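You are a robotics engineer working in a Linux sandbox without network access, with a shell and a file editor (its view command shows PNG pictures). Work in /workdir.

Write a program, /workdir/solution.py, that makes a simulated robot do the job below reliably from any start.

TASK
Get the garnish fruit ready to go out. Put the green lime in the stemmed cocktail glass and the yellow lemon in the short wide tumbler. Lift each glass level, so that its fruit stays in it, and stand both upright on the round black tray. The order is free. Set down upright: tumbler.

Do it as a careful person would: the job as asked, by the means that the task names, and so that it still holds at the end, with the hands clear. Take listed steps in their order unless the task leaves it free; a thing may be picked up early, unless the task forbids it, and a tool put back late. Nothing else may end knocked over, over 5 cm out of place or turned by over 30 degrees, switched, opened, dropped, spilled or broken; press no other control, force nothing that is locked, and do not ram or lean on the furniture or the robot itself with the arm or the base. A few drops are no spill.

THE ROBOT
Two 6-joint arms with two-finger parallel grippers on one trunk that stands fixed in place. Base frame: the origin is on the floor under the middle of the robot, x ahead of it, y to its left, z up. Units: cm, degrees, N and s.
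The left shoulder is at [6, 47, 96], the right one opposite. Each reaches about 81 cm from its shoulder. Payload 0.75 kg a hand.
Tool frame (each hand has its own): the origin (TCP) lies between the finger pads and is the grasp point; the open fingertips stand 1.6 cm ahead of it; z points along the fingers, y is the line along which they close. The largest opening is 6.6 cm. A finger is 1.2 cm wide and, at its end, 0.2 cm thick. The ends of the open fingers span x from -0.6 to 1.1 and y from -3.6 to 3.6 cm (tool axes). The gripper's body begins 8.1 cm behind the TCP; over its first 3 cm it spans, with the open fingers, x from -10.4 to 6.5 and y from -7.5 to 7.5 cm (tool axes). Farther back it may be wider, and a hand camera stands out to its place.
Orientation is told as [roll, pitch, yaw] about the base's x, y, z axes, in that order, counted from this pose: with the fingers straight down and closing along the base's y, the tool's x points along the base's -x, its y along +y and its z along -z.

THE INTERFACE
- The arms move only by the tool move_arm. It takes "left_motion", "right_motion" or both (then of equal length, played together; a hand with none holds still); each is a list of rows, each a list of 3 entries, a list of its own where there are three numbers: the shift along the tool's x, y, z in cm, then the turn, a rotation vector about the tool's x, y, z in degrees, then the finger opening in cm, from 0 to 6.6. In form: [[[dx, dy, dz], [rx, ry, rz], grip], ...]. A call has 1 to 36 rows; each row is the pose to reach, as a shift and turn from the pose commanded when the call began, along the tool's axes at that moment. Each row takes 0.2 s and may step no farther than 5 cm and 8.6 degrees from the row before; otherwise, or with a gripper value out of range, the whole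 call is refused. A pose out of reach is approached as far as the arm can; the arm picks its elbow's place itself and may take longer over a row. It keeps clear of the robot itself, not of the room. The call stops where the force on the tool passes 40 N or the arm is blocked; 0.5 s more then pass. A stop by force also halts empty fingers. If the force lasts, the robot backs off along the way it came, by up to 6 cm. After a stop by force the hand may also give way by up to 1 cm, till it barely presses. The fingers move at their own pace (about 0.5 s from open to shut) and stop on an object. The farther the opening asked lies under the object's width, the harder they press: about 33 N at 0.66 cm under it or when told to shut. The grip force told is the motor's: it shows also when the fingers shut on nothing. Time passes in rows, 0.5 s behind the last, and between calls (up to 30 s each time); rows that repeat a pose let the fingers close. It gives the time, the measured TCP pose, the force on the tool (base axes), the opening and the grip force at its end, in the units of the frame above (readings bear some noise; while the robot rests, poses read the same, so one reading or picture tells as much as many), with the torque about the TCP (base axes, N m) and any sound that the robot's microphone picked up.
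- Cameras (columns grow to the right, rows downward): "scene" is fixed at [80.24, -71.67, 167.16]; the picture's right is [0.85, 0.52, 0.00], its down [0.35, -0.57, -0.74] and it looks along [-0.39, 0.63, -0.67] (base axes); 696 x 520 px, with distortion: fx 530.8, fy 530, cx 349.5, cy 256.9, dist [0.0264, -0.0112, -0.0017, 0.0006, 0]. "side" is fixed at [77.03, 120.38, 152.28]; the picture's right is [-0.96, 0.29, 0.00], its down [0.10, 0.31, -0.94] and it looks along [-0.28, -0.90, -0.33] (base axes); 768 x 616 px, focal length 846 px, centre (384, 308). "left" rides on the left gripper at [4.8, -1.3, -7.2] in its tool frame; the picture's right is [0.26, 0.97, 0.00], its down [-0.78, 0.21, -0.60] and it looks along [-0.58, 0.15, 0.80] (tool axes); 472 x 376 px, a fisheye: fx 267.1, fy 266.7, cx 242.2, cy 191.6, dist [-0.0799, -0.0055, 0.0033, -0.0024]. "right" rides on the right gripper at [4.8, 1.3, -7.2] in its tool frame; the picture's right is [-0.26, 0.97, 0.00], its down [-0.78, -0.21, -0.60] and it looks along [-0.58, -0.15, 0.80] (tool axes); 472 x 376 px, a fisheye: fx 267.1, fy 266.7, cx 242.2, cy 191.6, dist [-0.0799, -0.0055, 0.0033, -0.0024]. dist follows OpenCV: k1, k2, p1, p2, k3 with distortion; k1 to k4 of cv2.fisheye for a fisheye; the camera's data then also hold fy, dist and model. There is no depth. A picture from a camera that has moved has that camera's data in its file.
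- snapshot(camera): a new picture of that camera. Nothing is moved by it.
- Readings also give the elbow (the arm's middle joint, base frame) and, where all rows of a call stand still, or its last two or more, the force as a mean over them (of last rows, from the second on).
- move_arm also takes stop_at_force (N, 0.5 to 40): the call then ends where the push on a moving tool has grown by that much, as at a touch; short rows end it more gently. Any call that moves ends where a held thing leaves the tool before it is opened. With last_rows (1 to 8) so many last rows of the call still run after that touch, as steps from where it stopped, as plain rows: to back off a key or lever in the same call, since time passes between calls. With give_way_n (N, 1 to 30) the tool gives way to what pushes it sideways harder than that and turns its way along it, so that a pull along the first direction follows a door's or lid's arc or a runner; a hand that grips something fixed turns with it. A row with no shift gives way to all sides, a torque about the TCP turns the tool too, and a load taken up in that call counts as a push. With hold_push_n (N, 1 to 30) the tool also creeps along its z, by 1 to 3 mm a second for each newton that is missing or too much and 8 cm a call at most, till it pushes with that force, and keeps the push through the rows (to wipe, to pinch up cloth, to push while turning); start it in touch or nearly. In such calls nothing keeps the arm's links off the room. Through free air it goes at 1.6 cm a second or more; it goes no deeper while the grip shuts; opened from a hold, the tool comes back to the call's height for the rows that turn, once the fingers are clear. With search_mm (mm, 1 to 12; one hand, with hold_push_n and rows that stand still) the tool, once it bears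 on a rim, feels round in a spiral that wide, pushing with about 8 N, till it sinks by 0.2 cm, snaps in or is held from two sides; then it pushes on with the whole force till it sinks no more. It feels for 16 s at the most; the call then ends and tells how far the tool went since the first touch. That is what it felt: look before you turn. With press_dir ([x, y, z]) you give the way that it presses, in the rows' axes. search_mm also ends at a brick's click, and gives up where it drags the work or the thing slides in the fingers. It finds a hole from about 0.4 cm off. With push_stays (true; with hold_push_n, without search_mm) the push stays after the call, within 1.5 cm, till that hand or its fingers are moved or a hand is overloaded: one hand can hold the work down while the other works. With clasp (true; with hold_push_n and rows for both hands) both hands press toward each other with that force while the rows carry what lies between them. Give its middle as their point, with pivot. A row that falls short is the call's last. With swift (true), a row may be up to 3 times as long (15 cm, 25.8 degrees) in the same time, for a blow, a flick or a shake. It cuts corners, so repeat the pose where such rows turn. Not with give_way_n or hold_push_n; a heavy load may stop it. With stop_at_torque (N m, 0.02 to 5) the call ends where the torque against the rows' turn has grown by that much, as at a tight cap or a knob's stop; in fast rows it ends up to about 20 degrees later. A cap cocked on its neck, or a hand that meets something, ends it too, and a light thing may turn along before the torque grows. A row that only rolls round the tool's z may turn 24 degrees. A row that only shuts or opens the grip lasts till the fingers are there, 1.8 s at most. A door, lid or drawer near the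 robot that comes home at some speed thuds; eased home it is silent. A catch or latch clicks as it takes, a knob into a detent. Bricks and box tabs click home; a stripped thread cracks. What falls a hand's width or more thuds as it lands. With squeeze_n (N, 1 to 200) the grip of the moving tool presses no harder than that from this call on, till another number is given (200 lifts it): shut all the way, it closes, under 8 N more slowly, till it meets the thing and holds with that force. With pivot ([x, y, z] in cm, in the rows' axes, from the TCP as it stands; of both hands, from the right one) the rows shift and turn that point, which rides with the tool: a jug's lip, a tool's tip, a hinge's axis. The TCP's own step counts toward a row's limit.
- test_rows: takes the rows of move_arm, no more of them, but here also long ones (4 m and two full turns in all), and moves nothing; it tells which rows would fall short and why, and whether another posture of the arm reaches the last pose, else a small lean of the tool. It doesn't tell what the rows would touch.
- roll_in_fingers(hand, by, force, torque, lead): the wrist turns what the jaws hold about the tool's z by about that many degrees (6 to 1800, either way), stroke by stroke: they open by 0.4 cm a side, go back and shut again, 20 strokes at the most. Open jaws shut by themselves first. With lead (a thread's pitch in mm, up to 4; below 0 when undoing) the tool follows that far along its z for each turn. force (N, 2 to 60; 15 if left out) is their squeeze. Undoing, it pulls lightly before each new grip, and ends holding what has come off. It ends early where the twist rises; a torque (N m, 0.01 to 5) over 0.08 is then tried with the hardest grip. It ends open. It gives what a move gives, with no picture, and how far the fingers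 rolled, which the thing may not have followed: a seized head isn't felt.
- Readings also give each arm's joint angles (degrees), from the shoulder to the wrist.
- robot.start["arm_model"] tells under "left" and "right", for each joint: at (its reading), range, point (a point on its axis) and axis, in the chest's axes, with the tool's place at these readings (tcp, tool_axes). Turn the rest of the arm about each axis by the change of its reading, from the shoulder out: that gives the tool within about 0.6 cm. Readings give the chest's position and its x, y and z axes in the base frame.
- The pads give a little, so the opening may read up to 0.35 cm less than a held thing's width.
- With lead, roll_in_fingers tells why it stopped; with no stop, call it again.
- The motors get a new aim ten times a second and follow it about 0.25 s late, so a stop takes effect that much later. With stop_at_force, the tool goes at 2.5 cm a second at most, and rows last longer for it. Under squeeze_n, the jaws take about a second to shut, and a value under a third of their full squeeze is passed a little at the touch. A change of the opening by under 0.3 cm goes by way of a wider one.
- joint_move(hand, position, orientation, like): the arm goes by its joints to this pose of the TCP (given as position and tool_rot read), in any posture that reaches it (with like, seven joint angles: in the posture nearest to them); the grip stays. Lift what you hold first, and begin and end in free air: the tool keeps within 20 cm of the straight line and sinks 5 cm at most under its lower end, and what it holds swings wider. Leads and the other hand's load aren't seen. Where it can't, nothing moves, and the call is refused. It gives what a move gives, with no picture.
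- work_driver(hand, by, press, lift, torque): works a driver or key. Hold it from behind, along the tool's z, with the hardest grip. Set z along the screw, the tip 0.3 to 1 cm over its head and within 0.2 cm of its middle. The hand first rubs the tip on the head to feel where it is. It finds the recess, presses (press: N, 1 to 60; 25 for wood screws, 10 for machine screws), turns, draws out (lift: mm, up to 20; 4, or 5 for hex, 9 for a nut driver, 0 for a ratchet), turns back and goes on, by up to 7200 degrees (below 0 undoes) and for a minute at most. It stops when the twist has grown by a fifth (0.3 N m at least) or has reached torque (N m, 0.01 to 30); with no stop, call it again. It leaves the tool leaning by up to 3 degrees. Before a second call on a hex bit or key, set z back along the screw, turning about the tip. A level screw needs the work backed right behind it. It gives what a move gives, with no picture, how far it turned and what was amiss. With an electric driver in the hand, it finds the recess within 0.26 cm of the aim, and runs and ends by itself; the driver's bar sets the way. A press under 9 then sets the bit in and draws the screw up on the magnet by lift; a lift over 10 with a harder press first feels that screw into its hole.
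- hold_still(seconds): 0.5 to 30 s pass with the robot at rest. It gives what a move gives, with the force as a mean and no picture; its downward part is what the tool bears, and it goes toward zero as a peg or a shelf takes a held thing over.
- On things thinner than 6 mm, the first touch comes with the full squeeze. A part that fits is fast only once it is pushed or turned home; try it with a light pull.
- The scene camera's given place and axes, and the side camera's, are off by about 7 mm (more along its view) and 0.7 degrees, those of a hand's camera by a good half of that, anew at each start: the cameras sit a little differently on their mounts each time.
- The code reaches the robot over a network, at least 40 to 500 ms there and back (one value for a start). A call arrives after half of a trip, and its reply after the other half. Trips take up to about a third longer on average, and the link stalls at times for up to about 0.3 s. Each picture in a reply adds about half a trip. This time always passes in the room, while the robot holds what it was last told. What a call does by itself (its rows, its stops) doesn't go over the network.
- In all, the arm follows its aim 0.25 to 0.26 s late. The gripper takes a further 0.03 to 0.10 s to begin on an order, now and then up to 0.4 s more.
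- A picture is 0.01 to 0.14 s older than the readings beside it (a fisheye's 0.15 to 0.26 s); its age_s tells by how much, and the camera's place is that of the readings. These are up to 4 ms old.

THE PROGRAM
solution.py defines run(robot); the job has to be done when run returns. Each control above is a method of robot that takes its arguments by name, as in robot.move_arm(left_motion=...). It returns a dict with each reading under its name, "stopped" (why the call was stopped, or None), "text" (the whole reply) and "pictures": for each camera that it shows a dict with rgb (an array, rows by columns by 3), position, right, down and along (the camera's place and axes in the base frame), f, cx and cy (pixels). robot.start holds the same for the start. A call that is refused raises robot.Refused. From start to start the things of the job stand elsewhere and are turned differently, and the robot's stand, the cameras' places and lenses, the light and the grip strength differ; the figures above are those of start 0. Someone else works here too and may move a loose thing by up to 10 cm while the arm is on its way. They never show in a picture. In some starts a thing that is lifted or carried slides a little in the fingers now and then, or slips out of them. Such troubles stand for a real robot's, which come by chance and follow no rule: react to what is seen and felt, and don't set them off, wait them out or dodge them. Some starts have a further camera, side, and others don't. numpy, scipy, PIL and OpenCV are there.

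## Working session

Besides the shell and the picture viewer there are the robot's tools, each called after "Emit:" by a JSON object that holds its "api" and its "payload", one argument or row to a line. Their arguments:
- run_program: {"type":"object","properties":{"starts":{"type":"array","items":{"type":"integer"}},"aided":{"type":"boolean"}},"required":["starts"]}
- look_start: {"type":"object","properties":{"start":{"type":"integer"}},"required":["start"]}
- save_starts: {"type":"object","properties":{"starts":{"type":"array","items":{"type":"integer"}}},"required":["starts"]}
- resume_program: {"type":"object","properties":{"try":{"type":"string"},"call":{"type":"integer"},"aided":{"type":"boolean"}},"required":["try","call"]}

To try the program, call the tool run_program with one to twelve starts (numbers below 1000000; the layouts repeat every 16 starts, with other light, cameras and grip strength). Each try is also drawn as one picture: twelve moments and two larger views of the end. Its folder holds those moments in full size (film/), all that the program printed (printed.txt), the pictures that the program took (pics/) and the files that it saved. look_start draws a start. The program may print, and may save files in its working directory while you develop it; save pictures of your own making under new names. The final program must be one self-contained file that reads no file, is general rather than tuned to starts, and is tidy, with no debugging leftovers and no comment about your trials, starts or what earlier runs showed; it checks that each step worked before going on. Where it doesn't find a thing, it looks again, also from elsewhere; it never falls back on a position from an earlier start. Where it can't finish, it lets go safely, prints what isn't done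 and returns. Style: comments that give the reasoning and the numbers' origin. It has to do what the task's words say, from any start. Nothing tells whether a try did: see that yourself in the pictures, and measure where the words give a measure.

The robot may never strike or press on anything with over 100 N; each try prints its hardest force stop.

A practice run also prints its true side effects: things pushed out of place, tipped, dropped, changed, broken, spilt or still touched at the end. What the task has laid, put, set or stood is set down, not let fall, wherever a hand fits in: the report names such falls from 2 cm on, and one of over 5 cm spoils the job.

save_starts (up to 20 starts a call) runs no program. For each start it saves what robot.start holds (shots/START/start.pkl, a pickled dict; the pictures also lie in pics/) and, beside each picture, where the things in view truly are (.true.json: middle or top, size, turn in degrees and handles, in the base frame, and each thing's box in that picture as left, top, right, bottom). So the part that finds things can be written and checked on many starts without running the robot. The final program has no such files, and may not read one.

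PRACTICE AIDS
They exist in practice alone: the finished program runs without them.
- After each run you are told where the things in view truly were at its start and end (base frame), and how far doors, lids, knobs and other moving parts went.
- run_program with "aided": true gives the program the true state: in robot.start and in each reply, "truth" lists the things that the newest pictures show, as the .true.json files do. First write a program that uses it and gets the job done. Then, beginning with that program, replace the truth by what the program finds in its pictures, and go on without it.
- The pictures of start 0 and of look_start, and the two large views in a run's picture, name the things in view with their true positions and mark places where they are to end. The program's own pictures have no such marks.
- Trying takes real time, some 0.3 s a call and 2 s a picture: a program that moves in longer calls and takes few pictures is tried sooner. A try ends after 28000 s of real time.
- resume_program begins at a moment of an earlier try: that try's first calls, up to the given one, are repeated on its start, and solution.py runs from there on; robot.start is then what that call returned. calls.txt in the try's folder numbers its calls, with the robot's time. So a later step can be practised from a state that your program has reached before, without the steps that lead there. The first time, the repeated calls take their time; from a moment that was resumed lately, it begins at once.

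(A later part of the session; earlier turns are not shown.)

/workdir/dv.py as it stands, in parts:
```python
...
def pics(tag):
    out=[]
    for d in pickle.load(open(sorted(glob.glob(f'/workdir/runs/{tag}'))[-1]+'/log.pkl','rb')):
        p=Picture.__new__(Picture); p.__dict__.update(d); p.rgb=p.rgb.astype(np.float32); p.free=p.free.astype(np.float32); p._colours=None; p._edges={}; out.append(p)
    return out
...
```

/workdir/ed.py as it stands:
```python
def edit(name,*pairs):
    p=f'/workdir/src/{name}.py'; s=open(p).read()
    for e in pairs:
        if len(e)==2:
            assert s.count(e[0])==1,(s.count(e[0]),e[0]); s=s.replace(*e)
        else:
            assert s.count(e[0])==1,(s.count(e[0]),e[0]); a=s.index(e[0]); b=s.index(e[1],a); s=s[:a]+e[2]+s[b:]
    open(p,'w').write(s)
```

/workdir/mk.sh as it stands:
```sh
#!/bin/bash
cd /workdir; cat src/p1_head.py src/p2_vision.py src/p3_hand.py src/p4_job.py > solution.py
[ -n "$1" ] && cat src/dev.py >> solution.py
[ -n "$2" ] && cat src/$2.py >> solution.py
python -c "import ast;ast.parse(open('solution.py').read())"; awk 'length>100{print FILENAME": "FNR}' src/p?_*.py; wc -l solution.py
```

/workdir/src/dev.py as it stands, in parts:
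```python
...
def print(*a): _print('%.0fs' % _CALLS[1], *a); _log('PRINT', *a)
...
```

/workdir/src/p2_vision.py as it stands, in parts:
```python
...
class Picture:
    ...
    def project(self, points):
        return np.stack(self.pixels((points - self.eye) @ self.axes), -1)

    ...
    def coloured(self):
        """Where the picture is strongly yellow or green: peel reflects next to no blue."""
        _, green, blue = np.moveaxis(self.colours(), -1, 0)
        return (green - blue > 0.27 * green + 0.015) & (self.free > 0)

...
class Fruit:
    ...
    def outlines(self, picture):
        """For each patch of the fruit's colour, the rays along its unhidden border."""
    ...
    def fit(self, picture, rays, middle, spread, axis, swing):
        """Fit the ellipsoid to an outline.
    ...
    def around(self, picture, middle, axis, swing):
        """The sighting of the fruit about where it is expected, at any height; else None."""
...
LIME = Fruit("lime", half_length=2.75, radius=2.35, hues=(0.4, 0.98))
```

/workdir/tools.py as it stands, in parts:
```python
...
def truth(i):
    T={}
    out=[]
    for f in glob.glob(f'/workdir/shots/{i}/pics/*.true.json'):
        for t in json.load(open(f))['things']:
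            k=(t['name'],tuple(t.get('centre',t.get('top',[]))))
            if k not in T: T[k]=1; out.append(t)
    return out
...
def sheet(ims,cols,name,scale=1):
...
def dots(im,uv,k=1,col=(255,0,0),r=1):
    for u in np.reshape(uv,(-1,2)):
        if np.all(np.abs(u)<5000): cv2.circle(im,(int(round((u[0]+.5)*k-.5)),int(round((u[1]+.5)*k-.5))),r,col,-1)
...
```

Emit:
{"api": "run_program", "payload": {
  "starts": [0,5,106,108,1006,3,7,10],
  "aided": true
}}

```text
start 0: the program ran to its end; ended at 223 s after 183 calls; force stops 0; side effects: none; picture: runs/029_start0/film.png
truly, at the start (base frame, cm): lime middle [48.1, -21.9, 92.3], turned 10.0 degrees; cocktail glass middle [64.2, -32.6, 97.0], turned 32.0 degrees; lemon middle [53.8, 31.3, 92.8], turned -168.0 degrees; tumbler middle [66.7, 25.4, 94.6], turned 123.0 degrees; round tray middle [56.0, 0.0, 91.3], turned -90.0 degrees; plastic cup middle [50.0, 66.0, 94.4], turned -90.0 degrees; sponge middle [47.0, -66.0, 91.6]; plastic cup middle [46.0, 76.0, 94.4], turned 60.0 degrees; plastic cup middle [61.0, 66.0, 94.4], turned 10.0 degrees; plastic cup middle [57.0, 75.0, 94.4], turned -40.0 degrees
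truly, at the end (base frame, cm): lime middle [54.2, -9.6, 102.2], turned 45.0 degrees; cocktail glass middle [53.4, -9.8, 97.4], turned 60.0 degrees; lemon middle [52.5, 7.2, 94.9], turned -151.0 degrees; tumbler middle [52.5, 7.2, 95.0], turned 123.0 degrees; round tray middle [56.0, 0.0, 91.3], turned -90.0 degrees; sponge middle [47.0, -66.0, 91.6]; plastic cup middle [50.0, 66.0, 94.4], turned -90.0 degrees; plastic cup middle [46.0, 76.0, 94.4], turned 60.0 degrees; plastic cup middle [61.0, 66.0, 94.4], turned 10.0 degrees; plastic cup middle [57.0, 75.0, 94.4], turned -40.0 degrees
truly, parts that move: lane two send button slides from 0 (shut) to 2 (open) mm: -0 at the start, -0 to -0 on the way, -0 at the end; lane three send button slides from 0 (shut) to 2 (open) mm: -0 at the start, -0 to -0 on the way, -0 at the end; lane five send button slides from 0 (shut) to 2 (open) mm: -0 at the start, -0 to -0 on the way, -0 at the end; lane four send button slides from 0 (shut) to 2 (open) mm: -0 at the start, -0 to -0 on the way, -0 at the end; lane one send button slides from 0 (shut) to 2 (open) mm: -0 at the start, -0 to -0 on the way, -0 at the end; lane six send button slides from 0 (shut) to 2 (open) mm: -0 at the start, -0 to -0 on the way, -0 at the end
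222s Done: the tumbler stands on the tray with the lemon in it.
222s Done: the cocktail glass stands on the tray with the lime in it.

start 5: the program ran to its end; ended at 441 s after 275 calls; force stops 0; side effects: none; picture: runs/029_start5/film.png
truly, at the start (base frame, cm): lime middle [46.5, -37.4, 92.3], turned 6.0 degrees; cocktail glass middle [58.0, -34.9, 97.0], turned -58.0 degrees; lemon middle [52.5, 33.9, 92.8], turned 69.0 degrees; tumbler middle [66.2, 35.1, 94.7], turned 10.0 degrees; round tray middle [51.3, 1.0, 91.2], turned -26.0 degrees; plastic cup middle [50.0, 66.0, 94.4], turned -90.0 degrees; sponge middle [47.0, -66.0, 91.6]; plastic cup middle [46.0, 76.0, 94.4], turned 60.0 degrees; plastic cup middle [61.0, 66.0, 94.4], turned 10.0 degrees; plastic cup middle [57.0, 75.0, 94.4], turned -40.0 degrees
truly, at the end (base frame, cm): lime middle [50.6, -5.6, 102.1], turned -142.0 degrees; cocktail glass middle [50.0, -6.0, 97.4], turned -25.0 degrees; lemon middle [47.9, 7.0, 95.5], turned -144.0 degrees; tumbler middle [47.6, 6.5, 95.0], turned -29.0 degrees; round tray middle [51.3, 1.0, 91.2], turned -26.0 degrees; sponge middle [47.0, -66.0, 91.6]; plastic cup middle [50.0, 66.0, 94.4], turned -90.0 degrees; plastic cup middle [46.0, 76.0, 94.4], turned 60.0 degrees; plastic cup middle [61.0, 66.0, 94.4], turned 10.0 degrees; plastic cup middle [57.0, 75.0, 94.4], turned -40.0 degrees
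truly, parts that move: lane two send button slides from 0 (shut) to 2 (open) mm: -0 at the start, -0 to -0 on the way, -0 at the end; lane three send button slides from 0 (shut) to 2 (open) mm: -0 at the start, -0 to -0 on the way, -0 at the end; lane five send button slides from 0 (shut) to 2 (open) mm: -0 at the start, -0 to -0 on the way, -0 at the end; lane four send button slides from 0 (shut) to 2 (open) mm: -0 at the start, -0 to -0 on the way, -0 at the end; lane one send button slides from 0 (shut) to 2 (open) mm: -0 at the start, -0 to -0 on the way, -0 at the end; shaker lid turns from 0 (shut) to 100 (open) degrees: 100 at the start, 100 to 100 on the way, 100 at the end; lane six send button slides from 0 (shut) to 2 (open) mm: -0 at the start, -0 to -0 on the way, -0 at the end
130s Setback: the finger does not get past the lemon.
294s Setback: the lime does not go into the cocktail glass.
439s Done: the tumbler stands on the tray with the lemon in it.
439s Done: the cocktail glass stands on the tray with the lime in it.

start 106: the program ran to its end; ended at 235 s after 188 calls; force stops 0; side effects: none; picture: runs/029_start106/film.png
truly, at the start (base frame, cm): lime middle [45.0, -27.3, 92.3], turned 132.0 degrees; cocktail glass middle [60.8, -35.6, 97.0], turned 58.0 degrees; lemon middle [44.9, 24.4, 92.8], turned 109.0 degrees; tumbler middle [61.5, 26.7, 94.6], turned -158.0 degrees; round tray middle [56.0, 0.0, 91.3], turned -90.0 degrees; sponge middle [47.0, -66.0, 91.6]; plastic cup middle [50.0, 66.0, 94.4], turned -90.0 degrees; plastic cup middle [46.0, 76.0, 94.4], turned 60.0 degrees; plastic cup middle [61.0, 66.0, 94.4], turned 10.0 degrees; plastic cup middle [57.0, 75.0, 94.4], turned -40.0 degrees
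truly, at the end (base frame, cm): lime middle [53.6, -8.4, 102.2], turned 35.0 degrees; cocktail glass middle [52.8, -8.6, 97.4], turned 91.0 degrees; lemon middle [51.6, 6.8, 94.9], turned -165.0 degrees; tumbler middle [51.6, 6.6, 95.0], turned -173.0 degrees; round tray middle [56.0, 0.0, 91.3], turned -90.0 degrees; sponge middle [47.0, -66.0, 91.6]; plastic cup middle [50.0, 66.0, 94.4], turned -90.0 degrees; plastic cup middle [46.0, 76.0, 94.4], turned 60.0 degrees; plastic cup middle [61.0, 66.0, 94.4], turned 10.0 degrees; plastic cup middle [57.0, 75.0, 94.4], turned -40.0 degrees
truly, parts that move: lane two send button slides from 0 (shut) to 2 (open) mm: -0 at the start, -0 to -0 on the way, -0 at the end; lane three send button slides from 0 (shut) to 2 (open) mm: -0 at the start, -0 to -0 on the way, -0 at the end; lane five send button slides from 0 (shut) to 2 (open) mm: -0 at the start, -0 to -0 on the way, -0 at the end; lane four send button slides from 0 (shut) to 2 (open) mm: -0 at the start, -0 to -0 on the way, -0 at the end; lane one send button slides from 0 (shut) to 2 (open) mm: -0 at the start, -0 to -0 on the way, -0 at the end; lane six send button slides from 0 (shut) to 2 (open) mm: -0 at the start, -0 to -0 on the way, -0 at the end
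234s Done: the tumbler stands on the tray with the lemon in it.
234s Done: the cocktail glass stands on the tray with the lime in it.

start 108: the program ran to its end; ended at 223 s after 190 calls; force stops 0; side effects: none; picture: runs/029_start108/film.png
truly, at the start (base frame, cm): lime middle [33.3, -18.3, 92.3], turned 75.0 degrees; cocktail glass middle [49.5, -31.7, 97.0], turned 61.0 degrees; lemon middle [28.2, 39.7, 92.8], turned 66.0 degrees; tumbler middle [50.7, 31.3, 94.6], turned 142.0 degrees; round tray middle [41.0, 5.0, 91.3], turned -90.0 degrees; sponge middle [32.0, -61.0, 91.6]; plastic cup middle [35.0, 71.0, 94.4], turned -90.0 degrees; plastic cup middle [46.0, 71.0, 94.4], turned 10.0 degrees; lane two send button middle [57.1, 40.2, 90.2], slid to -0.0 (shut 0.0, open 0.2); plastic cup middle [31.0, 81.0, 94.4], turned 60.0 degrees; lane six send button middle [61.3, -52.7, 90.2], slid to -0.0 (shut 0.0, open 0.2); plastic cup middle [42.0, 80.0, 94.4], turned -40.0 degrees; lane five send button middle [57.9, -29.4, 90.2], slid to -0.0 (shut 0.0, open 0.2); coaster middle [35.0, -82.0, 91.5], turned -76.0 degrees; lane one send button middle [60.0, 63.7, 90.2], slid to -0.0 (shut 0.0, open 0.2); coaster middle [35.0, -82.0, 90.9], turned -83.0 degrees
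truly, at the end (base frame, cm): lime middle [38.0, -3.8, 102.0], turned 59.0 degrees; cocktail glass middle [37.7, -3.7, 97.4], turned 101.0 degrees; lemon middle [37.2, 12.4, 94.8], turned 137.0 degrees; tumbler middle [37.2, 12.2, 95.0], turned 111.0 degrees; round tray middle [41.0, 5.0, 91.3], turned -90.0 degrees; sponge middle [32.0, -61.0, 91.6]; plastic cup middle [35.0, 71.0, 94.4], turned -90.0 degrees; plastic cup middle [46.0, 71.0, 94.4], turned 10.0 degrees; lane two send button middle [57.1, 40.2, 90.2], slid to -0.0 (shut 0.0, open 0.2); plastic cup middle [31.0, 81.0, 94.4], turned 60.0 degrees; lane six send button middle [61.3, -52.7, 90.2], slid to -0.0 (shut 0.0, open 0.2); plastic cup middle [42.0, 80.0, 94.4], turned -40.0 degrees; lane five send button middle [57.9, -29.4, 90.2], slid to -0.0 (shut 0.0, open 0.2); coaster middle [35.0, -82.0, 91.5], turned -76.0 degrees; coaster middle [35.0, -82.0, 90.9], turned -83.0 degrees; lane one send button middle [60.0, 63.7, 90.2], slid to -0.0 (shut 0.0, open 0.2)
truly, parts that move: lane two send button slides from 0 (shut) to 2 (open) mm: -0 at the start, -0 to -0 on the way, -0 at the end; lane six send button slides from 0 (shut) to 2 (open) mm: -0 at the start, -0 to -0 on the way, -0 at the end; lane five send button slides from 0 (shut) to 2 (open) mm: -0 at the start, -0 to -0 on the way, -0 at the end; lane one send button slides from 0 (shut) to 2 (open) mm: -0 at the start, -0 to -0 on the way, -0 at the end; lane three send button slides from 0 (shut) to 2 (open) mm: -0 at the start, -0 to -0 on the way, -0 at the end; lane four send button slides from 0 (shut) to 2 (open) mm: -0 at the start, -0 to -0 on the way, -0 at the end
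222s Done: the tumbler stands on the tray with the lemon in it.
222s Done: the cocktail glass stands on the tray with the lime in it.

start 1006: the program ran to its end; ended at 249 s after 189 calls; force stops 0; side effects: none; picture: runs/029_start1006/film.png
truly, at the start (base frame, cm): lime middle [37.8, -32.2, 92.3], turned 0.0 degrees; cocktail glass middle [56.0, -31.7, 97.0], turned 159.0 degrees; lemon middle [39.1, 22.8, 92.8], turned -115.0 degrees; tumbler middle [51.6, 20.8, 94.6], turned 176.0 degrees; round tray middle [46.0, -5.0, 91.3], turned -90.0 degrees; plastic cup middle [40.0, 61.0, 94.4], turned -90.0 degrees; plastic cup middle [36.0, 71.0, 94.4], turned 60.0 degrees; plastic cup middle [51.0, 61.0, 94.4], turned 10.0 degrees; sponge middle [37.0, -71.0, 91.6]; plastic cup middle [47.0, 70.0, 94.4], turned -40.0 degrees; lane five send button middle [62.9, -39.4, 90.2], slid to -0.0 (shut 0.0, open 0.2); tall glass middle [40.0, 84.0, 97.5], turned -90.0 degrees; lane one send button middle [65.0, 53.7, 90.2], slid to -0.0 (shut 0.0, open 0.2); lane two send button middle [62.1, 30.2, 90.2], slid to -0.0 (shut 0.0, open 0.2)
truly, at the end (base frame, cm): lime middle [42.6, -12.9, 102.1], turned -145.0 degrees; cocktail glass middle [42.2, -12.8, 97.4], turned -174.0 degrees; lemon middle [43.1, 3.7, 94.7], turned 119.0 degrees; tumbler middle [43.1, 3.7, 95.0], turned 157.0 degrees; round tray middle [46.0, -5.0, 91.3], turned -90.0 degrees; plastic cup middle [40.0, 61.0, 94.4], turned -90.0 degrees; plastic cup middle [36.0, 71.0, 94.4], turned 60.0 degrees; plastic cup middle [51.0, 61.0, 94.4], turned 10.0 degrees; sponge middle [37.0, -71.0, 91.6]; plastic cup middle [47.0, 70.0, 94.4], turned -40.0 degrees;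 lane five send button middle [62.9, -39.4, 90.2], slid to -0.0 (shut 0.0, open 0.2); tall glass middle [40.0, 84.0, 97.5], turned -90.0 degrees; lane two send button middle [62.1, 30.2, 90.2], slid to -0.0 (shut 0.0, open 0.2)
truly, parts that move: lane five send button slides from 0 (shut) to 2 (open) mm: -0 at the start, -0 to -0 on the way, -0 at the end; lane one send button slides from 0 (shut) to 2 (open) mm: -0 at the start, -0 to -0 on the way, -0 at the end; lane two send button slides from 0 (shut) to 2 (open) mm: -0 at the start, -0 to -0 on the way, -0 at the end; lane three send button slides from 0 (shut) to 2 (open) mm: -0 at the start, -0 to -0 on the way, -0 at the end; lane four send button slides from 0 (shut) to 2 (open) mm: -0 at the start, -0 to -0 on the way, -0 at the end; lane six send button slides from 0 (shut) to 2 (open) mm: -0 at the start, -0 to -0 on the way, -0 at the end
248s Done: the tumbler stands on the tray with the lemon in it.
248s Done: the cocktail glass stands on the tray with the lime in it.

start 3: the program ran to its end; ended at 245 s after 183 calls; force stops 0; side effects: none; picture: runs/029_start3/film.png
truly, at the start (base frame, cm): lime middle [39.7, -29.2, 92.3], turned 128.0 degrees; cocktail glass middle [53.1, -27.0, 97.0], turned 173.0 degrees; lemon middle [43.6, 37.2, 92.8], turned -100.0 degrees; tumbler middle [49.5, 26.4, 94.6], turned 162.0 degrees; round tray middle [46.0, 0.0, 91.3], turned -90.0 degrees; plastic cup middle [40.0, 66.0, 94.4], turned -90.0 degrees; sponge middle [37.0, -66.0, 91.6]; plastic cup middle [51.0, 66.0, 94.4], turned 10.0 degrees; plastic cup middle [36.0, 76.0, 94.4], turned 60.0 degrees; plastic cup middle [47.0, 75.0, 94.4], turned -40.0 degrees;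 lane two send button middle [62.1, 35.2, 90.2], slid to -0.0 (shut 0.0, open 0.2); lane five send button middle [62.9, -34.4, 90.2], slid to -0.0 (shut 0.0, open 0.2); lane one send button middle [65.0, 58.7, 90.2], slid to -0.0 (shut 0.0, open 0.2)
truly, at the end (base frame, cm): lime middle [42.4, -7.3, 102.1], turned -158.0 degrees; cocktail glass middle [42.0, -6.7, 97.4], turned -165.0 degrees; lemon middle [43.0, 7.7, 95.8], turned -164.0 degrees; tumbler middle [42.5, 7.6, 95.0], turned 141.0 degrees; round tray middle [46.0, 0.0, 91.3], turned -90.0 degrees; plastic cup middle [40.0, 66.0, 94.4], turned -90.0 degrees; sponge middle [37.0, -66.0, 91.6]; plastic cup middle [51.0, 66.0, 94.4], turned 10.0 degrees; plastic cup middle [36.0, 76.0, 94.4], turned 60.0 degrees; plastic cup middle [47.0, 75.0, 94.4], turned -40.0 degrees; lane two send button middle [62.1, 35.2, 90.2], slid to -0.0 (shut 0.0, open 0.2); lane five send button middle [62.9, -34.4, 90.2], slid to -0.0 (shut 0.0, open 0.2)
truly, parts that move: lane two send button slides from 0 (shut) to 2 (open) mm: -0 at the start, -0 to -0 on the way, -0 at the end; lane five send button slides from 0 (shut) to 2 (open) mm: -0 at the start, -0 to -0 on the way, -0 at the end; lane one send button slides from 0 (shut) to 2 (open) mm: -0 at the start, -0 to -0 on the way, -0 at the end; lane three send button slides from 0 (shut) to 2 (open) mm: -0 at the start, -0 to -0 on the way, -0 at the end; lane four send button slides from 0 (shut) to 2 (open) mm: -0 at the start, -0 to -0 on the way, -0 at the end; lane six send button slides from 0 (shut) to 2 (open) mm: -0 at the start, -0 to -0 on the way, -0 at the end
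244s Done: the tumbler stands on the tray with the lemon in it.
244s Done: the cocktail glass stands on the tray with the lime in it.

start 7: the program ran to its end; ended at 250 s after 195 calls; force stops 0; side effects: none; picture: runs/029_start7/film.png
truly, at the start (base frame, cm): lime middle [37.3, -31.1, 92.3], turned 150.0 degrees; cocktail glass middle [54.3, -28.0, 97.0], turned 112.0 degrees; lemon middle [37.3, 36.3, 92.8], turned 27.0 degrees; tumbler middle [57.9, 37.3, 94.6], turned 24.0 degrees; round tray middle [51.0, 5.0, 91.3], turned -90.0 degrees; sponge middle [42.0, -61.0, 91.6]; plastic cup middle [45.0, 71.0, 94.4], turned -90.0 degrees; plastic cup middle [56.0, 71.0, 94.4], turned 10.0 degrees; plastic cup middle [41.0, 81.0, 94.4], turned 60.0 degrees
truly, at the end (base frame, cm): lime middle [48.9, -2.0, 102.1], turned -146.0 degrees; cocktail glass middle [48.6, -2.2, 97.4], turned 131.0 degrees; lemon middle [47.1, 11.6, 95.8], turned 59.0 degrees; tumbler middle [46.9, 12.0, 95.0], turned -7.0 degrees; round tray middle [51.0, 5.0, 91.3], turned -90.0 degrees; sponge middle [42.0, -61.0, 91.6]; plastic cup middle [45.0, 71.0, 94.4], turned -90.0 degrees; plastic cup middle [56.0, 71.0, 94.4], turned 10.0 degrees; plastic cup middle [41.0, 81.0, 94.4], turned 60.0 degrees
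truly, parts that move: lane two send button slides from 0 (shut) to 2 (open) mm: -0 at the start, -0 to -0 on the way, -0 at the end; lane three send button slides from 0 (shut) to 2 (open) mm: -0 at the start, -0 to -0 on the way, -0 at the end; lane five send button slides from 0 (shut) to 2 (open) mm: -0 at the start, -0 to -0 on the way, -0 at the end; lane four send button slides from 0 (shut) to 2 (open) mm: -0 at the start, -0 to -0 on the way, -0 at the end; lane one send button slides from 0 (shut) to 2 (open) mm: -0 at the start, -0 to -0 on the way, -0 at the end; lane six send button slides from 0 (shut) to 2 (open) mm: -0 at the start, -0 to -0 on the way, -0 at the end
249s Done: the tumbler stands on the tray with the lemon in it.
249s Done: the cocktail glass stands on the tray with the lime in it.

start 10: the program ran to its end; ended at 314 s after 188 calls; force stops 0; side effects: none; picture: runs/029_start10/film.png
truly, at the start (base frame, cm): lime middle [45.0, -27.3, 92.3], turned 132.0 degrees; cocktail glass middle [60.8, -35.6, 97.0], turned 58.0 degrees; lemon middle [44.9, 24.4, 92.8], turned 109.0 degrees; tumbler middle [61.5, 26.7, 94.6], turned -158.0 degrees; round tray middle [56.0, 0.0, 91.3], turned -90.0 degrees; sponge middle [47.0, -66.0, 91.6]; plastic cup middle [50.0, 66.0, 94.4], turned -90.0 degrees; plastic cup middle [46.0, 76.0, 94.4], turned 60.0 degrees; plastic cup middle [61.0, 66.0, 94.4], turned 10.0 degrees; plastic cup middle [57.0, 75.0, 94.4], turned -40.0 degrees
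truly, at the end (base frame, cm): lime middle [54.5, -8.8, 102.2], turned 42.0 degrees; cocktail glass middle [53.8, -8.8, 97.4], turned 87.0 degrees; lemon middle [52.3, 6.6, 94.9], turned 177.0 degrees; tumbler middle [52.2, 6.6, 95.0], turned -168.0 degrees; round tray middle [56.0, 0.0, 91.3], turned -90.0 degrees; sponge middle [47.0, -66.0, 91.6]; plastic cup middle [50.0, 66.0, 94.4], turned -90.0 degrees; plastic cup middle [46.0, 76.0, 94.4], turned 60.0 degrees; plastic cup middle [61.0, 66.0, 94.4], turned 10.0 degrees
truly, parts that move: lane two send button slides from 0 (shut) to 2 (open) mm: -0 at the start, -0 to -0 on the way, -0 at the end; lane three send button slides from 0 (shut) to 2 (open) mm: -0 at the start, -0 to -0 on the way, -0 at the end; lane five send button slides from 0 (shut) to 2 (open) mm: -0 at the start, -0 to -0 on the way, -0 at the end; lane four send button slides from 0 (shut) to 2 (open) mm: -0 at the start, -0 to -0 on the way, -0 at the end; lane one send button slides from 0 (shut) to 2 (open) mm: -0 at the start, -0 to -0 on the way, -0 at the end; lane six send button slides from 0 (shut) to 2 (open) mm: -0 at the start, -0 to -0 on the way, -0 at the end
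311s Done: the tumbler stands on the tray with the lemon in it.
311s Done: the cocktail glass stands on the tray with the lime in it.
```

```bash
cd /workdir && python ev.py '029*'; grep -n "PRINT" runs/029_start5/log.txt; awk '/does not go into/{print NR}' runs/029_start5/log.txt
```

```text
029_start0 tilt 8 8 clear 1.3 1.5 high 3.9 4.4 | 49 insert lemo[-0.4 -0.6 -5. ] | 130 insert lime[ 1.1  0.2 -1.4]
029_start10 tilt 3 4 clear 1.5 1.3 high 4.3 4.4 | 53 insert lemo[-0.2  0.1 -3.2] | 96 serve lemo[ 0.4 -0.7 -0.9] | 133 insert lime[ 0.8  0.3 -1.3] | 179 serve lime[ 0.6 -0.8 -0.6]
029_start1006 tilt 1 2 clear 1.5 1.3 high 4.3 4.1 | 50 insert lemo[-0.1  0.2 -4.1] | 102 reach_fruit cock[-6.5  0.4  0. ]
029_start106 tilt 2 5 clear 1.7 2.0 high 4.3 4.8 | 51 insert lemo[-0.5 -0.3 -3.5] | 132 insert lime[ 1.1 -0.2 -1.2]
029_start108 tilt 3 3 clear 1.5 1.1 high 4.4 4.2 | 37 lemo slid 0.8 | 50 insert lemo[-0.7  0.  -3.5]
029_start3 tilt 20 8 clear 1.3 1.0 high 4.3 4.1 | 37 lemo slid 0.8 | 51 insert lemo[ 0.3  0.2 -4.1] | 69 tumb slid 1.8 | 97 serve lemo[ 0.8  0.6 -0.2] | 134 insert lime[ 0.6  0.1 -1.1] | 150 cock slid 1.0
029_start5 tilt 5 3 clear 1.7 1.5 high 4.6 4.2 | 62 insert lemo[ 0.4  0.5 -4.1] | 222 insert lime[ 1.   0.1 -1.1]
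029_start7 tilt 3 4 clear 1.4 1.1 high 4.3 3.8 | 37 lemo slid 1.1 | 56 insert lemo[ 0.4 -0.9 -3.4] | 142 insert lime[ 0.6  0.2 -1.3]
72: 78 129.5 PRINT Setback: the finger does not get past the lemon.
176:181 294.4 PRINT Setback: the lime does not go into the cocktail glass.
268:275 439.0 PRINT Done: the tumbler stands on the tray with the lemon in it.
269:275 439.0 PRINT Done: the cocktail glass stands on the tray with the lime in it.
176
```

```bash
cd /workdir && sed -n 125,178p runs/029_start5/log.txt | cut -c1-200; echo; grep -n -B22 -A2 "insert open" runs/029_start0/log.txt | head -26 | cut -c1-200
```

```text
133 194.9    P54 hand tumbler 0.64(+0.18) err [-0.15  1.34  0.41]
133 194.9    P54 lemon shows True
134 200.5 l clear_hands  21 [ 30.1  47.  115.8] e [0.1 0.  0. ] F12 w 6.6 q [  4 112  -7]  
135 200.5    P55 SCENE lime err [ 1.01 -0.5   0.02] yaw 4 rise 0/0 mis 0.024
138 207.2 r find_glass  20 [ 51.  -37.4 113. ] e [-0.1 -0.1  0.1] F12 w 6.6 q [ 3 77  1]  
139 207.2    P58 hand cocktail glass 0.77(+0.08) err [-0.3  -0.17  0.28]
139 207.2    P58 lime shows False
140 210.2 r fill/reach_fruit  7 [ 40.5 -39.2 109.8] e [-0.  -0.  -0.2] F14 w 6.6 q [ 1 63  4]  
141 212.0 r fill/reach_fruit  5 [ 40.3 -39.2 104.5] e [-0.2 -0.1 -0.2] F6 w 6.6 q [ 1 53  5]  
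142 212.0    P59 hand lime err [-0.3 -0.1  0.5] yaw -5 rise 2/0 mis 0.030
143 212.0    seems moved False P60 truly 0.3
144 215.2 r fill/reach_fruit  6 [ 42.4 -37.8  98.5] e [-0.2 -0.2 -0.1] F5 w 6.6 q [-11  42  27]  
145 215.2    P61 hand lime err [-0.55 -0.15  0.41] yaw -7 rise 2/0 mis 0.037
146 218.2 r fill/reach_fruit  7 [ 42.4 -37.8 109.8] e [ 0.  -0.  -0.2] F8 w 6.6 q [-7 64 21]  
147 223.6 r fill/reach_fruit  23 [ 42.3 -37.6 110. ] e [-0.   0.1  0. ] F14 w 6.6 q [ -5  73 -70]  
148 229.1 r fill/reach_fruit  23 [ 42.3 -37.4 110.1] e [-0.   0.1  0.1] F8 w 6.6 q [  -2   81 -161]  
149 230.7 r fill/reach_fruit  4 [ 42.1 -37.5 105.8] e [-0.2 -0.  -0.3] F15 w 6.6 q [  -2   74 -161]  
150 230.7    P62 hand lime err [ 0.18 -0.02  0.34] yaw -5 rise 0/0 mis 0.017
151 230.7    seems moved False P63 truly 0.3
152 233.8 r fill/reach_fruit  6 [ 44.6 -37.4  99.4] e [-0.3  0.1  0.1] F6 w 6.6 q [  -2   62 -162]  
153 233.8    P64 hand lime err [0.14 0.01 0.23] yaw -4 rise 0/0 mis 0.016
154 233.8    seems moved False P65 truly 0.3
155 236.6 r fill/reach_fruit  4 [ 45.4 -37.4  95.9] e [-0.3  0.  -0. ] F5 w 6.6 q [  -2   56 -163]  
156 236.6    P66 hand lime err [ 0.14 -0.04  0.22] yaw -3 rise 0/0 mis 0.014
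157 236.6    seems moved False P67 truly 0.3
158 239.2 r fill/reach_fruit  4 [ 46.4 -37.4  92.7] e [-0.1 -0.   0.2] F7 w 6.6 q [  -2   51 -164]  
159 242.1 r fill grip 5 [ 46.4 -37.5  92.5] e [-0.2 -0.1 -0.1] F4 w 4.36 q [  -1   50 -165]  
160 245.3 r close_in/find_glass  12 [ 46.4 -37.4 110.1] e [-0.   0.1  0.1] F17 w 4.32 q [   0   83 -167] lime[46.5, -37.5, 110.1, 3] 
161 250.5 r close_in/find_glass  22 [ 48.3 -30.6 111.4] e [-0.1 -0.1 -0. ] F14 w 4.32 q [ -3  82 -74] lime[48.4, -30.6, 111.4, 26] 
162 255.7 r close_in/find_glass  22 [ 49.2 -23.  112.9] e [-0.  -0.1  0. ] F21 w 4.32 q [-6 81 20] lime[49.2, -22.9, 112.9, 39] 
163 255.7    P68 hand cocktail glass 0.71(+0.08) err [-0.08 -0.16  0.15]
163 255.7    P68 hand lime err [-6.63  0.42  1.76] yaw -4 rise 41/39 mis 0.008
164 260.2 r insert/close_in  15 [ 64.4 -35.3 110.5] e [-0.2  0.2  0.1] F22 w 4.32 q [ 4 62 -1] lime[64.4, -35.1, 110.4, 52] 
165 262.0 r insert/close_in  5 [ 64.6 -35.6 107.2] e [-0.  -0.1 -0.2] F26 w 4.32 q [ 4 56 -2] lime[64.6, -35.3, 107.2, 52] 
166 262.0    P69 hand cocktail glass 0.63(+0.08) err [-0.07 -0.31  0.26]
166 262.0    P69 hand lime err [-8.07  1.41  2.27] yaw -5 rise 55/52 mis 0.009
167 264.5 r fill/insert  5 [ 65.9 -36.7 105.9] e [-0.1  0.1  0.1] F21 w 4.32 q [ 6 54 -4] lime[65.8, -36.3, 105.8, 52] 
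168 265.7 r fill/insert  2 [ 66.  -36.8 105.3] e [-0.1  0.1 -0.1] F2 w 4.32 q [ 6 53 -4] lime[66.0, -36.5, 105.2, 52] 
169 267.0 r fill/insert  2 [ 66.1 -36.8 105.7] e [-0.   0.1 -0. ] F10 w 4.32 q [ 6 54 -4] lime[66.0, -36.5, 105.6, 53] 
170 269.2 r fill/insert  7 [ 66.3 -36.9 103.4] e [ 0.3 -0.1  2. ] F27 w 4.32 q [ 7 45 -3] lime[66.2, -36.5, 103.4, 55] 
171 270.5 r fill/insert  2 [ 66.2 -37.  103.4] e [ 0.2 -0.2  1.7] F10 w 4.32 q [ 7 45 -3]  
172 272.9 r fill/lay_back  7 [ 64.7 -37.  110. ] e [-0.   0.2 -0. ] F11 w 4.32 q [ 6 57 -2] lime[64.7, -36.7, 109.9, 54] cock[57.8, -34.9, 97.0, 0] 
173 278.1 r fill/lay_back  22 [ 55.6 -37.1 110. ] e [ 0. -0. -0.] F21 w 4.32 q [  3  69 -85] lime[55.6, -37.0, 109.9, 34] 
174 283.4 r fill/lay_back  22 [ 46.5 -37.4 110. ] e [ 0.  0. -0.] F16 w 4.12 q [  -1   83 -166] lime[46.4, -37.5, 110.5, 3] 
175 286.4 r fill/lay_back  11 [ 46.2 -37.6  94.2] e [-0.2 -0.1  0. ] F6 w 4.12 q [  -1   54 -165] lime[46.2, -37.5, 94.7, 3] 
176 287.6 r fill/lay_back  2 [ 46.3 -37.6  93.9] e [-0.2 -0.1  0. ] F6 w 4.12 q [  -1   53 -165] lime[46.2, -37.5, 94.3, 3] 
177 288.9 r fill/lay_back  2 [ 46.3 -37.5  93.5] e [-0.2 -0.1 -0. ] F5 w 4.12 q [  -1   53 -165] lime[46.2, -37.5, 93.9, 3] 
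178 290.1 r fill/lay_back  2 [ 46.3 -37.6  93.2] e [-0.2 -0.1  0. ] F6 w 4.12 q [  -1   52 -165] lime[46.2, -37.5, 93.6, 3] 
179 291.4 r fill/lay_back  2 [ 46.4 -37.5  92.9] e [-0.1 -0.1  0.1] F6 w 4.12 q [  -1   51 -165] lime[46.3, -37.5, 93.3, 3] 
180 292.6 r fill/lay_back  2 [ 46.3 -37.5  92.5] e [-0.1 -0.1  0.1] F6 w 4.12 q [  -1   51 -165] lime[46.3, -37.5, 93.0, 3] 
181 294.4 r fill/lay_back open 3 [ 46.3 -37.6  92.4] e [-0.1 -0.1 -0.1] F5 w 6.6 q [  -2   50 -164] lime[46.3, -37.4, 92.3, 0] 
181 294.4 PRINT Setback: the lime does not go into the cocktail glass.
183 297.6 r find_glass  9 [ 46.4 -37.4 110.1] e [0.  0.2 0.1] F16 w 6.6 q [  -1   83 -167]  
184 302.8 r find_glass  22 [ 48.2 -37.  111.5] e [-0.1  0.1  0.1] F17 w 6.6 q [  1  80 -83]  

20- 29  43.2    P16 hand lemon err [-0.57 -1.14  0.05] yaw -2 rise 2/0 mis 0.016
21- 30  43.2    seems moved False P17 truly 0.3
22- 31  45.2 l fill/reach_fruit  4 [49.9 29.6 95.8] e [-0.1  0.   0.1] F12 w 6.6 q [ -48   36 -107]  
23- 32  45.2    P18 hand lemon err [-0.65 -1.19  0.19] yaw -1 rise 1/0 mis 0.014
24- 33  45.2    seems moved False P19 truly 0.3
25- 34  47.2 l fill/reach_fruit  4 [52.  30.  93.2] e [-0.2  0.1  0.1] F12 w 6.6 q [ -51   33 -104]  
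26- 35  49.3 l fill grip 5 [52.2 30.  93.2] e [0.  0.1 0.2] F8 w 5.46 q [ -52   33 -103]  
27- 36  52.3 l close_in/find_glass  12 [ 52.1  30.  109.8] e [-0.  -0.  -0.2] F9 w 5.46 q [ -33   58 -129] lemo[53.7, 30.9, 109.1, 0] 
28- 37  56.9 l close_in/find_glass  20 [ 54.8  23.7 109.9] e [ 0.   0.1 -0.1] F19 w 5.42 q [-23  56 -57] lemo[55.6, 25.4, 108.7, 55] 
29- 38  61.6 l close_in/find_glass  20 [ 56.6  16.6 109.9] e [-0.   0.1 -0.1] F9 w 5.42 q [-14  55  17] lemo[56.5, 17.3, 108.0, 81] 
30- 39  63.0 l close_in/find_glass  4 [ 56.7  16.3 105.6] e [-0.2  0.  -0.2] F6 w 5.42 q [-14  48  18] lemo[56.7, 17.1, 103.7, 81] 
31- 40  63.0    P20 hand tumbler 0.39(+0.08) err [ 0.68 -0.14 -0.27]
32- 40  63.0    P20 hand lemon err [ 0.06 -0.72  1.1 ] yaw 8 rise 76/81 mis 0.008
33- 41  66.0 l insert/close_in  10 [ 66.8  25.2 107.3] e [-0.1 -0.  -0.2] F20 w 5.42 q [-2 36 -1] lemo[67.1, 25.8, 105.4, 91] 
34- 42  67.6 l insert/close_in  5 [ 66.7  25.2 104.3] e [-0.2  0.  -0.2] F5 w 5.42 q [-2 31 -1] lemo[67.0, 25.9, 102.4, 92] 
35- 43  67.6    P21 hand tumbler 0.20(+0.08) err [ 0.16 -1.11  0.3 ]
36- 44  67.6    seems moved False P22 truly 0.4
37- 44  67.6    P21 hand lemon err [-0.11 -0.7   1.16] yaw -72 rise 83/92 mis 0.013
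38- 45  69.3 l fill/insert  2 [ 66.6  25.2 104.2] e [-0.2  0.  -0.5] F6 w 5.42 q [-2 31 -1]  
39- 46  71.3 l fill/insert  7 [ 66.8  25.3 101.3] e [-0.   0.1  0.7] F8 w 5.42 q [-2 24 -1] lemo[67.1, 26.1, 99.5, 93] 
40- 47  72.4 l fill/insert  2 [ 66.8  25.3 101.3] e [0.  0.1 1.1] F11 w 5.42 q [-2 24 -2]  
41- 48  73.4 l fill/insert  2 [ 66.8  25.3 101.3] e [0.  0.1 0.7] F7 w 5.42 q [-1 24 -2]  
42: 49  74.8 l fill/insert open 3 [ 66.8  25.3 101.4] e [-0.   0.1  0.8] F12 w 6.22 q [-2 24 -1] lemo[66.7, 25.5, 94.5, 107] 
43- 50  77.7 l fill/insert  11 [ 66.9  25.4 108.4] e [ 0.1  0.1 -0. ] F8 w 6.22 q [-3 36  0]  
44- 52  80.0 l find_glass  7 [ 58.4  28.  110.1] e [0.  0.1 0.1] F8 w 6.6 q [-3 66  0]  
--
```

```bash
cd /workdir && cat dv.py; python dv.py '029_start5:68,69 029_start0:20,21'
```

```text
from tools import pickle,glob,np,cv2,sheet,big,dots,start,truth
exec(''.join(open(f'/workdir/src/{n}.py').read() for n in ('p1_head','p2_vision','p3_hand','p4_job')))
np.set_printoptions(suppress=True,precision=2,linewidth=200)
G={'tumbler':TUMBLER,'cocktail glass':COCKTAIL_GLASS}; FR={'lemon':LEMON,'lime':LIME}
def pics(tag):
    out=[]
    for d in pickle.load(open(sorted(glob.glob(f'/workdir/runs/{tag}'))[-1]+'/log.pkl','rb')):
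        p=Picture.__new__(Picture); p.__dict__.update(d); p.rgb=p.rgb.astype(np.float32); p.free=p.free.astype(np.float32); p._colours=None; p._edges={}; out.append(p)
    return out
def tfoot(p,n): return np.array(p.truth[n]['centre'])-G[n].height/2*UP
def show(p,draw=True):
    im=(p.rgb*(.7+.3*p.free[...,None])).astype(np.uint8)
    for u in p.uses if draw else []:
        if u[0]=='glass':
            a,b,_,_,w=G[u[1]]._strokes(p,(p.eye-u[4][1])[None],p.axes); dots(im,np.c_[a[0],b[0]][w[0]>0][::3],1,(255,0,0)); cv2.putText(im,'%.2f'%u[4][0],(5,45),0,.6,(0,255,255),2)
    cv2.putText(im,f'{p.n} {p.where}',(5,im.shape[0]-8),0,.6,(0,255,255),2)
    return im if p.fisheye else cv2.resize(im,(472,353),interpolation=cv2.INTER_AREA)
def many(spec,draw=True,cols=4,scale=.8):
    ims=[]
    for part in spec.split():
        tag,ns=part.split(':'); P=pics(tag)
        for i in ns.split(','):
            p=P[int(i)]; im=show(p,draw)
            for u in p.uses:
                if u[0]=='glass' and p.truth and draw and p.fisheye:
                    a,b,_,_,w=G[u[1]]._strokes(p,(p.eye-tfoot(p,u[1]))[None],p.axes); dots(im,np.c_[a[0],b[0]][w[0]>0][1::5],1,(0,0,255))
            ims.append(im)
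    sheet(ims,cols,'v/a.png',scale)
if __name__=='__main__':
    import sys
    many(sys.argv[1],len(sys.argv)<3)
```

View /workdir/v/a.png

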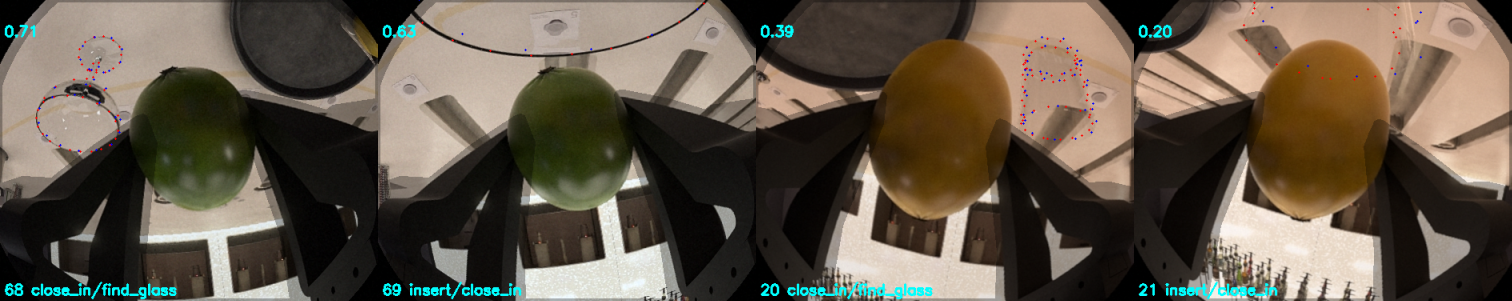

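```bash
cd /workdir && cat > t27.py <<'E'
from dv import *
P=pics('029_start5'); ims=[]
for i in (68,69):
    p=P[i]; u=[u for u in p.uses if u[0]=='fruit'][0]; print(u[2],u[3],p.truth['lime']['centre'],p.eye)
    im=(p.rgb*(.7+.3*p.free[...,None])).astype(np.uint8); im2=im.copy(); im2[p.coloured()]=(255,0,255)
    for r in LIME.outlines(p):
        dots(im,p.project(p.eye+r*10),1,(255,0,0)); print(len(r),r.var(axis=0).sum())
    ims+=[im,im2]
sheet(ims,4,'v/a.png',.8)
E
python t27.py
```

```text
(array([ 49.24, -22.99, 112.49]), array([-0.75, -0.18, -0.64]), 15) [(array([ 42.57, -22.48, 114.66]), array([-0.73, -0.19, -0.65]), np.float64(0.008054770349611006))] [49.2, -22.9, 112.9] [ 42.2  -23.47 117.17]
45 0.0006467617631057856
(array([ 57.78, -35.1 , 107.51]), array([-0.57, -0.15, -0.81]), 15) [(array([ 56.53, -33.89, 109.47]), array([-0.56, -0.14, -0.82]), np.float64(0.008810958462584697))] [64.6, -35.3, 107.2] [ 56.87 -36.23 109.82]
73 0.07942849662796363
```

View /workdir/v/a.png

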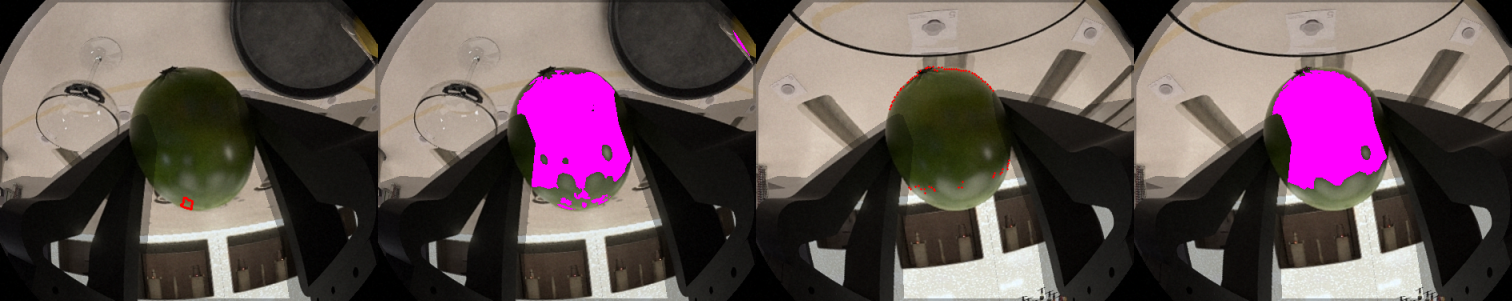

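```bash
cd /workdir && cat > t28.py <<'E'
from dv import *
import sys
from multiprocessing import Pool
def one(d):
    out=[]
    try: P=pics(d.split('/')[-1])
    except Exception as e: return out
    for p in P:
        for u in p.uses:
            if u[0]=='fruit' and len(u[2])==3 and p.truth and u[1] in p.truth:
                f=FR[u[1]]; m,ax,sw=u[2]; t=np.array(p.truth[u[1]]['centre'])
                sight=(m-p.eye); D=np.linalg.norm(sight); sight/=D
                sizes=[np.sqrt(r.var(axis=0).sum())*D/f.radius for r in f.outlines(p) if np.linalg.norm(r.mean(axis=0)-sight)<1.5*f.half_length/D]
                s=f.around(p,m,ax,sw); pt,A=p.hand[:2]
                out.append((d.split('/')[-1],p.n,u[1],sw,max(sizes,default=0),None if s is None else (s.middle-t)@A,None if s is None else (s.middle-pt)@A,None if s is None else np.linalg.norm(s.middle-m)))
    return out
if __name__=='__main__':
    ds=sorted(sum([glob.glob('/workdir/runs/'+g) for g in sys.argv[1:]],[]))
    R=sum(Pool(6).map(one,ds),[])
    for n in ('lemon','lime'):
        for sw in (15,40):
            r=[x for x in R if x[2]==n and x[3]==sw]; ok=[x for x in r if x[5] is not None]
            print(n,sw,len(r),'none',len(r)-len(ok),'size',np.percentile([x[4] for x in ok],[0,2,10,50,100]),'jump',np.percentile([x[7] for x in ok],[50,90,98,100]),'fromTCP',np.percentile([np.linalg.norm(x[6]) for x in ok],[50,90,98,100]))
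            E=np.array([x[5] for x in ok]); print('   err mean',E.mean(0),'sd',E.std(0), 'y sd',np.std([x[6][1] for x in ok]))
            for x in sorted(ok,key=lambda x:-x[7])[:4]: print('     ',x[0],x[1],'%.2f'%x[4],x[5],x[6],'%.1f'%x[7])
E
ls runs | cut -c1-3 | uniq -c | tail -14; time python t28.py '018*' '019*' '020*' '021*' '022*' '025*' '026*' '027*' '029*'
```

```text
      1 014
      1 015
      1 016
      3 017
      6 018
      8 019
      2 020
      8 021
      8 022
     10 023
      1 024
      6 027
      4 028
      8 029
lemon 15 80 none 0 size [1.04 1.06 1.09 1.13 1.31] jump [0.26 0.74 1.14 1.38] fromTCP [1.8  2.24 2.54 2.56]
   err mean [-0.27 -0.04  0.01] sd [0.51 0.53 0.42] y sd 0.034935384687038606
      029_start108 21 1.04 [-0.87 -0.46 -0.35] [-0.17  0.05  1.95] 1.4
      027_start213 41 1.31 [ 0.04  1.28 -0.2 ] [1.7  0.08 0.57] 1.3
      029_start7 20 1.05 [ 0.18 -0.03  0.53] [1.74 0.01 1.12] 1.0
      027_start108 38 1.09 [-1.08 -0.46 -0.19] [0.16 0.09 2.31] 1.0
lemon 40 285 none 39 size [0.77 0.8  0.85 1.01 1.18] jump [0.72 1.34 1.63 1.94] fromTCP [5.15 5.76 6.47 6.71]
   err mean [-0.15 -0.11 -0.01] sd [0.28 0.5  0.62] y sd 2.2680722118592573
      021_start105 35 0.77 [-0.03 -0.57  1.97] [ 0.73 -3.85  4.71] 1.9
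      029_start3 27 0.95 [0.01 0.22 0.34] [ 1.64 -3.47  5.51] 1.9
      029_start3 30 0.95 [-0.18 -0.2   0.08] [ 1.47 -3.77  5.25] 1.7
      029_start3 28 0.95 [-0.18 -0.22  0.04] [ 1.47 -3.77  5.25] 1.7
lime 15 86 none 0 size [0.09 0.78 1.   1.07 1.16] jump [0.2  0.5  1.34 7.03] fromTCP [0.74 1.16 3.12 8.55]
   err mean [ 0.19 -0.05 -0.09] sd [0.75 0.57 0.92] y sd 0.42905980897892554
      029_start5 68 0.09 [ 5.04  1.89 -4.28] [ 4.97  1.98 -4.27] 7.0
      029_start5 69 0.33 [ 4.52  3.15 -6.47] [ 4.51  3.43 -6.41] 2.6
      027_start210 74 1.14 [ 0.16 -0.51 -0.32] [ 0.19 -0.2   0.2 ] 0.8
      029_start1006 55 1.16 [0.02 0.06 0.09] [-0.01 -0.07  0.08] 0.7
lime 40 307 none 46 size [0.73 0.74 0.86 0.98 1.26] jump [0.69 1.31 9.52 9.53] fromTCP [5.13 5.83 8.07 8.09]
   err mean [ 0.19 -0.31 -0.45] sd [0.26 0.64 1.69] y sd 0.581264010123209
      021_start103 69 0.73 [-0.11 -3.25 -9.41] [ 1.42  1.83 -7.76] 9.5
      021_start103 65 0.74 [-0.01 -3.06 -9.32] [ 1.41  1.8  -7.74] 9.5
      021_start103 73 0.74 [-0.07 -3.38 -9.38] [ 1.41  1.81 -7.75] 9.5
      021_start103 67 0.74 [-0.05 -3.15 -9.43] [ 1.41  1.83 -7.75] 9.5
real	0m12.272s
user	0m17.054s
sys	0m4.958s
```

```bash
cd /workdir && python - <<'E'
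from ed import edit
edit('p2_vision',
("        sight = (middle - picture.eye) / np.linalg.norm(middle - picture.eye)\n","    def shows_at",
'''        distance = np.linalg.norm(middle - picture.eye)
        for rays in sorted(self.outlines(picture), key=angular_radius, reverse=True):
            beside = np.linalg.norm(picture.eye + distance * rays.mean(axis=0) - middle)
            # A much smaller patch is a scrap that highlights have cut off.
            if beside < 1.5 * self.half_length and angular_radius(rays) * distance > self.radius / 2:
                seen = self.fit(picture, rays, middle, (3, 3, 3), axis, (swing, swing))
                if seen.misfit < 0.15 and np.linalg.norm(seen.middle - middle) < FARTHEST_SLIDE:
                    return seen
        return None

'''),
("            size = np.sqrt(rays.var(axis=0).sum()) * np.linalg.norm","            size = angular_radius(rays) * np.linalg.norm"),
('''Sighting = namedtuple("Sighting", "middle axis misfit")
''','''Sighting = namedtuple("Sighting", "middle axis misfit")

FARTHEST_SLIDE = 3.5  # what has slid farther has left the fingers


def angular_radius(rays):
    return np.sqrt(rays.var(axis=0).sum())
'''),
)
edit('p2_vision',('''            # A much smaller patch is a scrap that highlights have cut off.
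            if beside < 1.5 * self.half_length and angular_radius(rays) * distance > self.radius / 2:
''','''            size = angular_radius(rays) * distance / self.radius
            if beside < 1.5 * self.half_length and size > 0.6:  # not a scrap between highlights
'''))
E
./mk.sh dev; python t28.py '018*' '019*' '020*' '021*' '022*' '025*' '026*' '027*' '029*'
```

```text
1531 solution.py
lemon 15 80 none 0 size [1.04 1.06 1.09 1.13 1.31] jump [0.26 0.74 1.14 1.38] fromTCP [1.8  2.24 2.54 2.56]
   err mean [-0.27 -0.04  0.01] sd [0.51 0.53 0.42] y sd 0.034935384687038606
      029_start108 21 1.04 [-0.87 -0.46 -0.35] [-0.17  0.05  1.95] 1.4
      027_start213 41 1.31 [ 0.04  1.28 -0.2 ] [1.7  0.08 0.57] 1.3
      029_start7 20 1.05 [ 0.18 -0.03  0.53] [1.74 0.01 1.12] 1.0
      027_start108 38 1.09 [-1.08 -0.46 -0.19] [0.16 0.09 2.31] 1.0
lemon 40 285 none 39 size [0.77 0.8  0.85 1.01 1.18] jump [0.72 1.34 1.63 1.94] fromTCP [5.15 5.76 6.47 6.71]
   err mean [-0.15 -0.11 -0.01] sd [0.28 0.5  0.62] y sd 2.2680722118592573
      021_start105 35 0.77 [-0.03 -0.57  1.97] [ 0.73 -3.85  4.71] 1.9
      029_start3 27 0.95 [0.01 0.22 0.34] [ 1.64 -3.47  5.51] 1.9
      029_start3 30 0.95 [-0.18 -0.2   0.08] [ 1.47 -3.77  5.25] 1.7
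      029_start3 28 0.95 [-0.18 -0.22  0.04] [ 1.47 -3.77  5.25] 1.7
lime 15 86 none 2 size [0.97 0.99 1.01 1.07 1.16] jump [0.19 0.47 0.67 0.79] fromTCP [0.73 1.13 1.5  1.53]
   err mean [ 0.08 -0.11  0.03] sd [0.25 0.4  0.39] y sd 0.045429187945481286
      027_start210 74 1.14 [ 0.16 -0.51 -0.32] [ 0.19 -0.2   0.2 ] 0.8
      029_start1006 55 1.16 [0.02 0.06 0.09] [-0.01 -0.07  0.08] 0.7
      018_start3 44 1.16 [ 0.08 -0.15 -0.41] [0.22 0.03 0.21] 0.7
      022_start209 52 1.14 [ 0.19 -0.79 -0.08] [ 0.28 -0.01  0.48] 0.6
lime 40 307 none 55 size [0.79 0.84 0.86 0.98 1.26] jump [0.68 1.17 1.7  2.67] fromTCP [5.11 5.66 6.15 6.59]
   err mean [ 0.2  -0.22 -0.15] sd [0.26 0.36 0.49] y sd 0.3705124091170044
      021_start109 76 0.84 [-0.8   1.04  1.96] [0.39 5.12 4.14] 2.7
      021_start109 78 0.84 [-1.03  0.8   1.73] [0.2  4.91 3.84] 2.5
      021_start109 80 0.85 [-1.01  0.81  1.56] [0.28 4.87 3.71] 2.3
      029_start7 66 0.88 [-0.47  0.1   1.47] [1.41 5.47 3.17] 1.9
```

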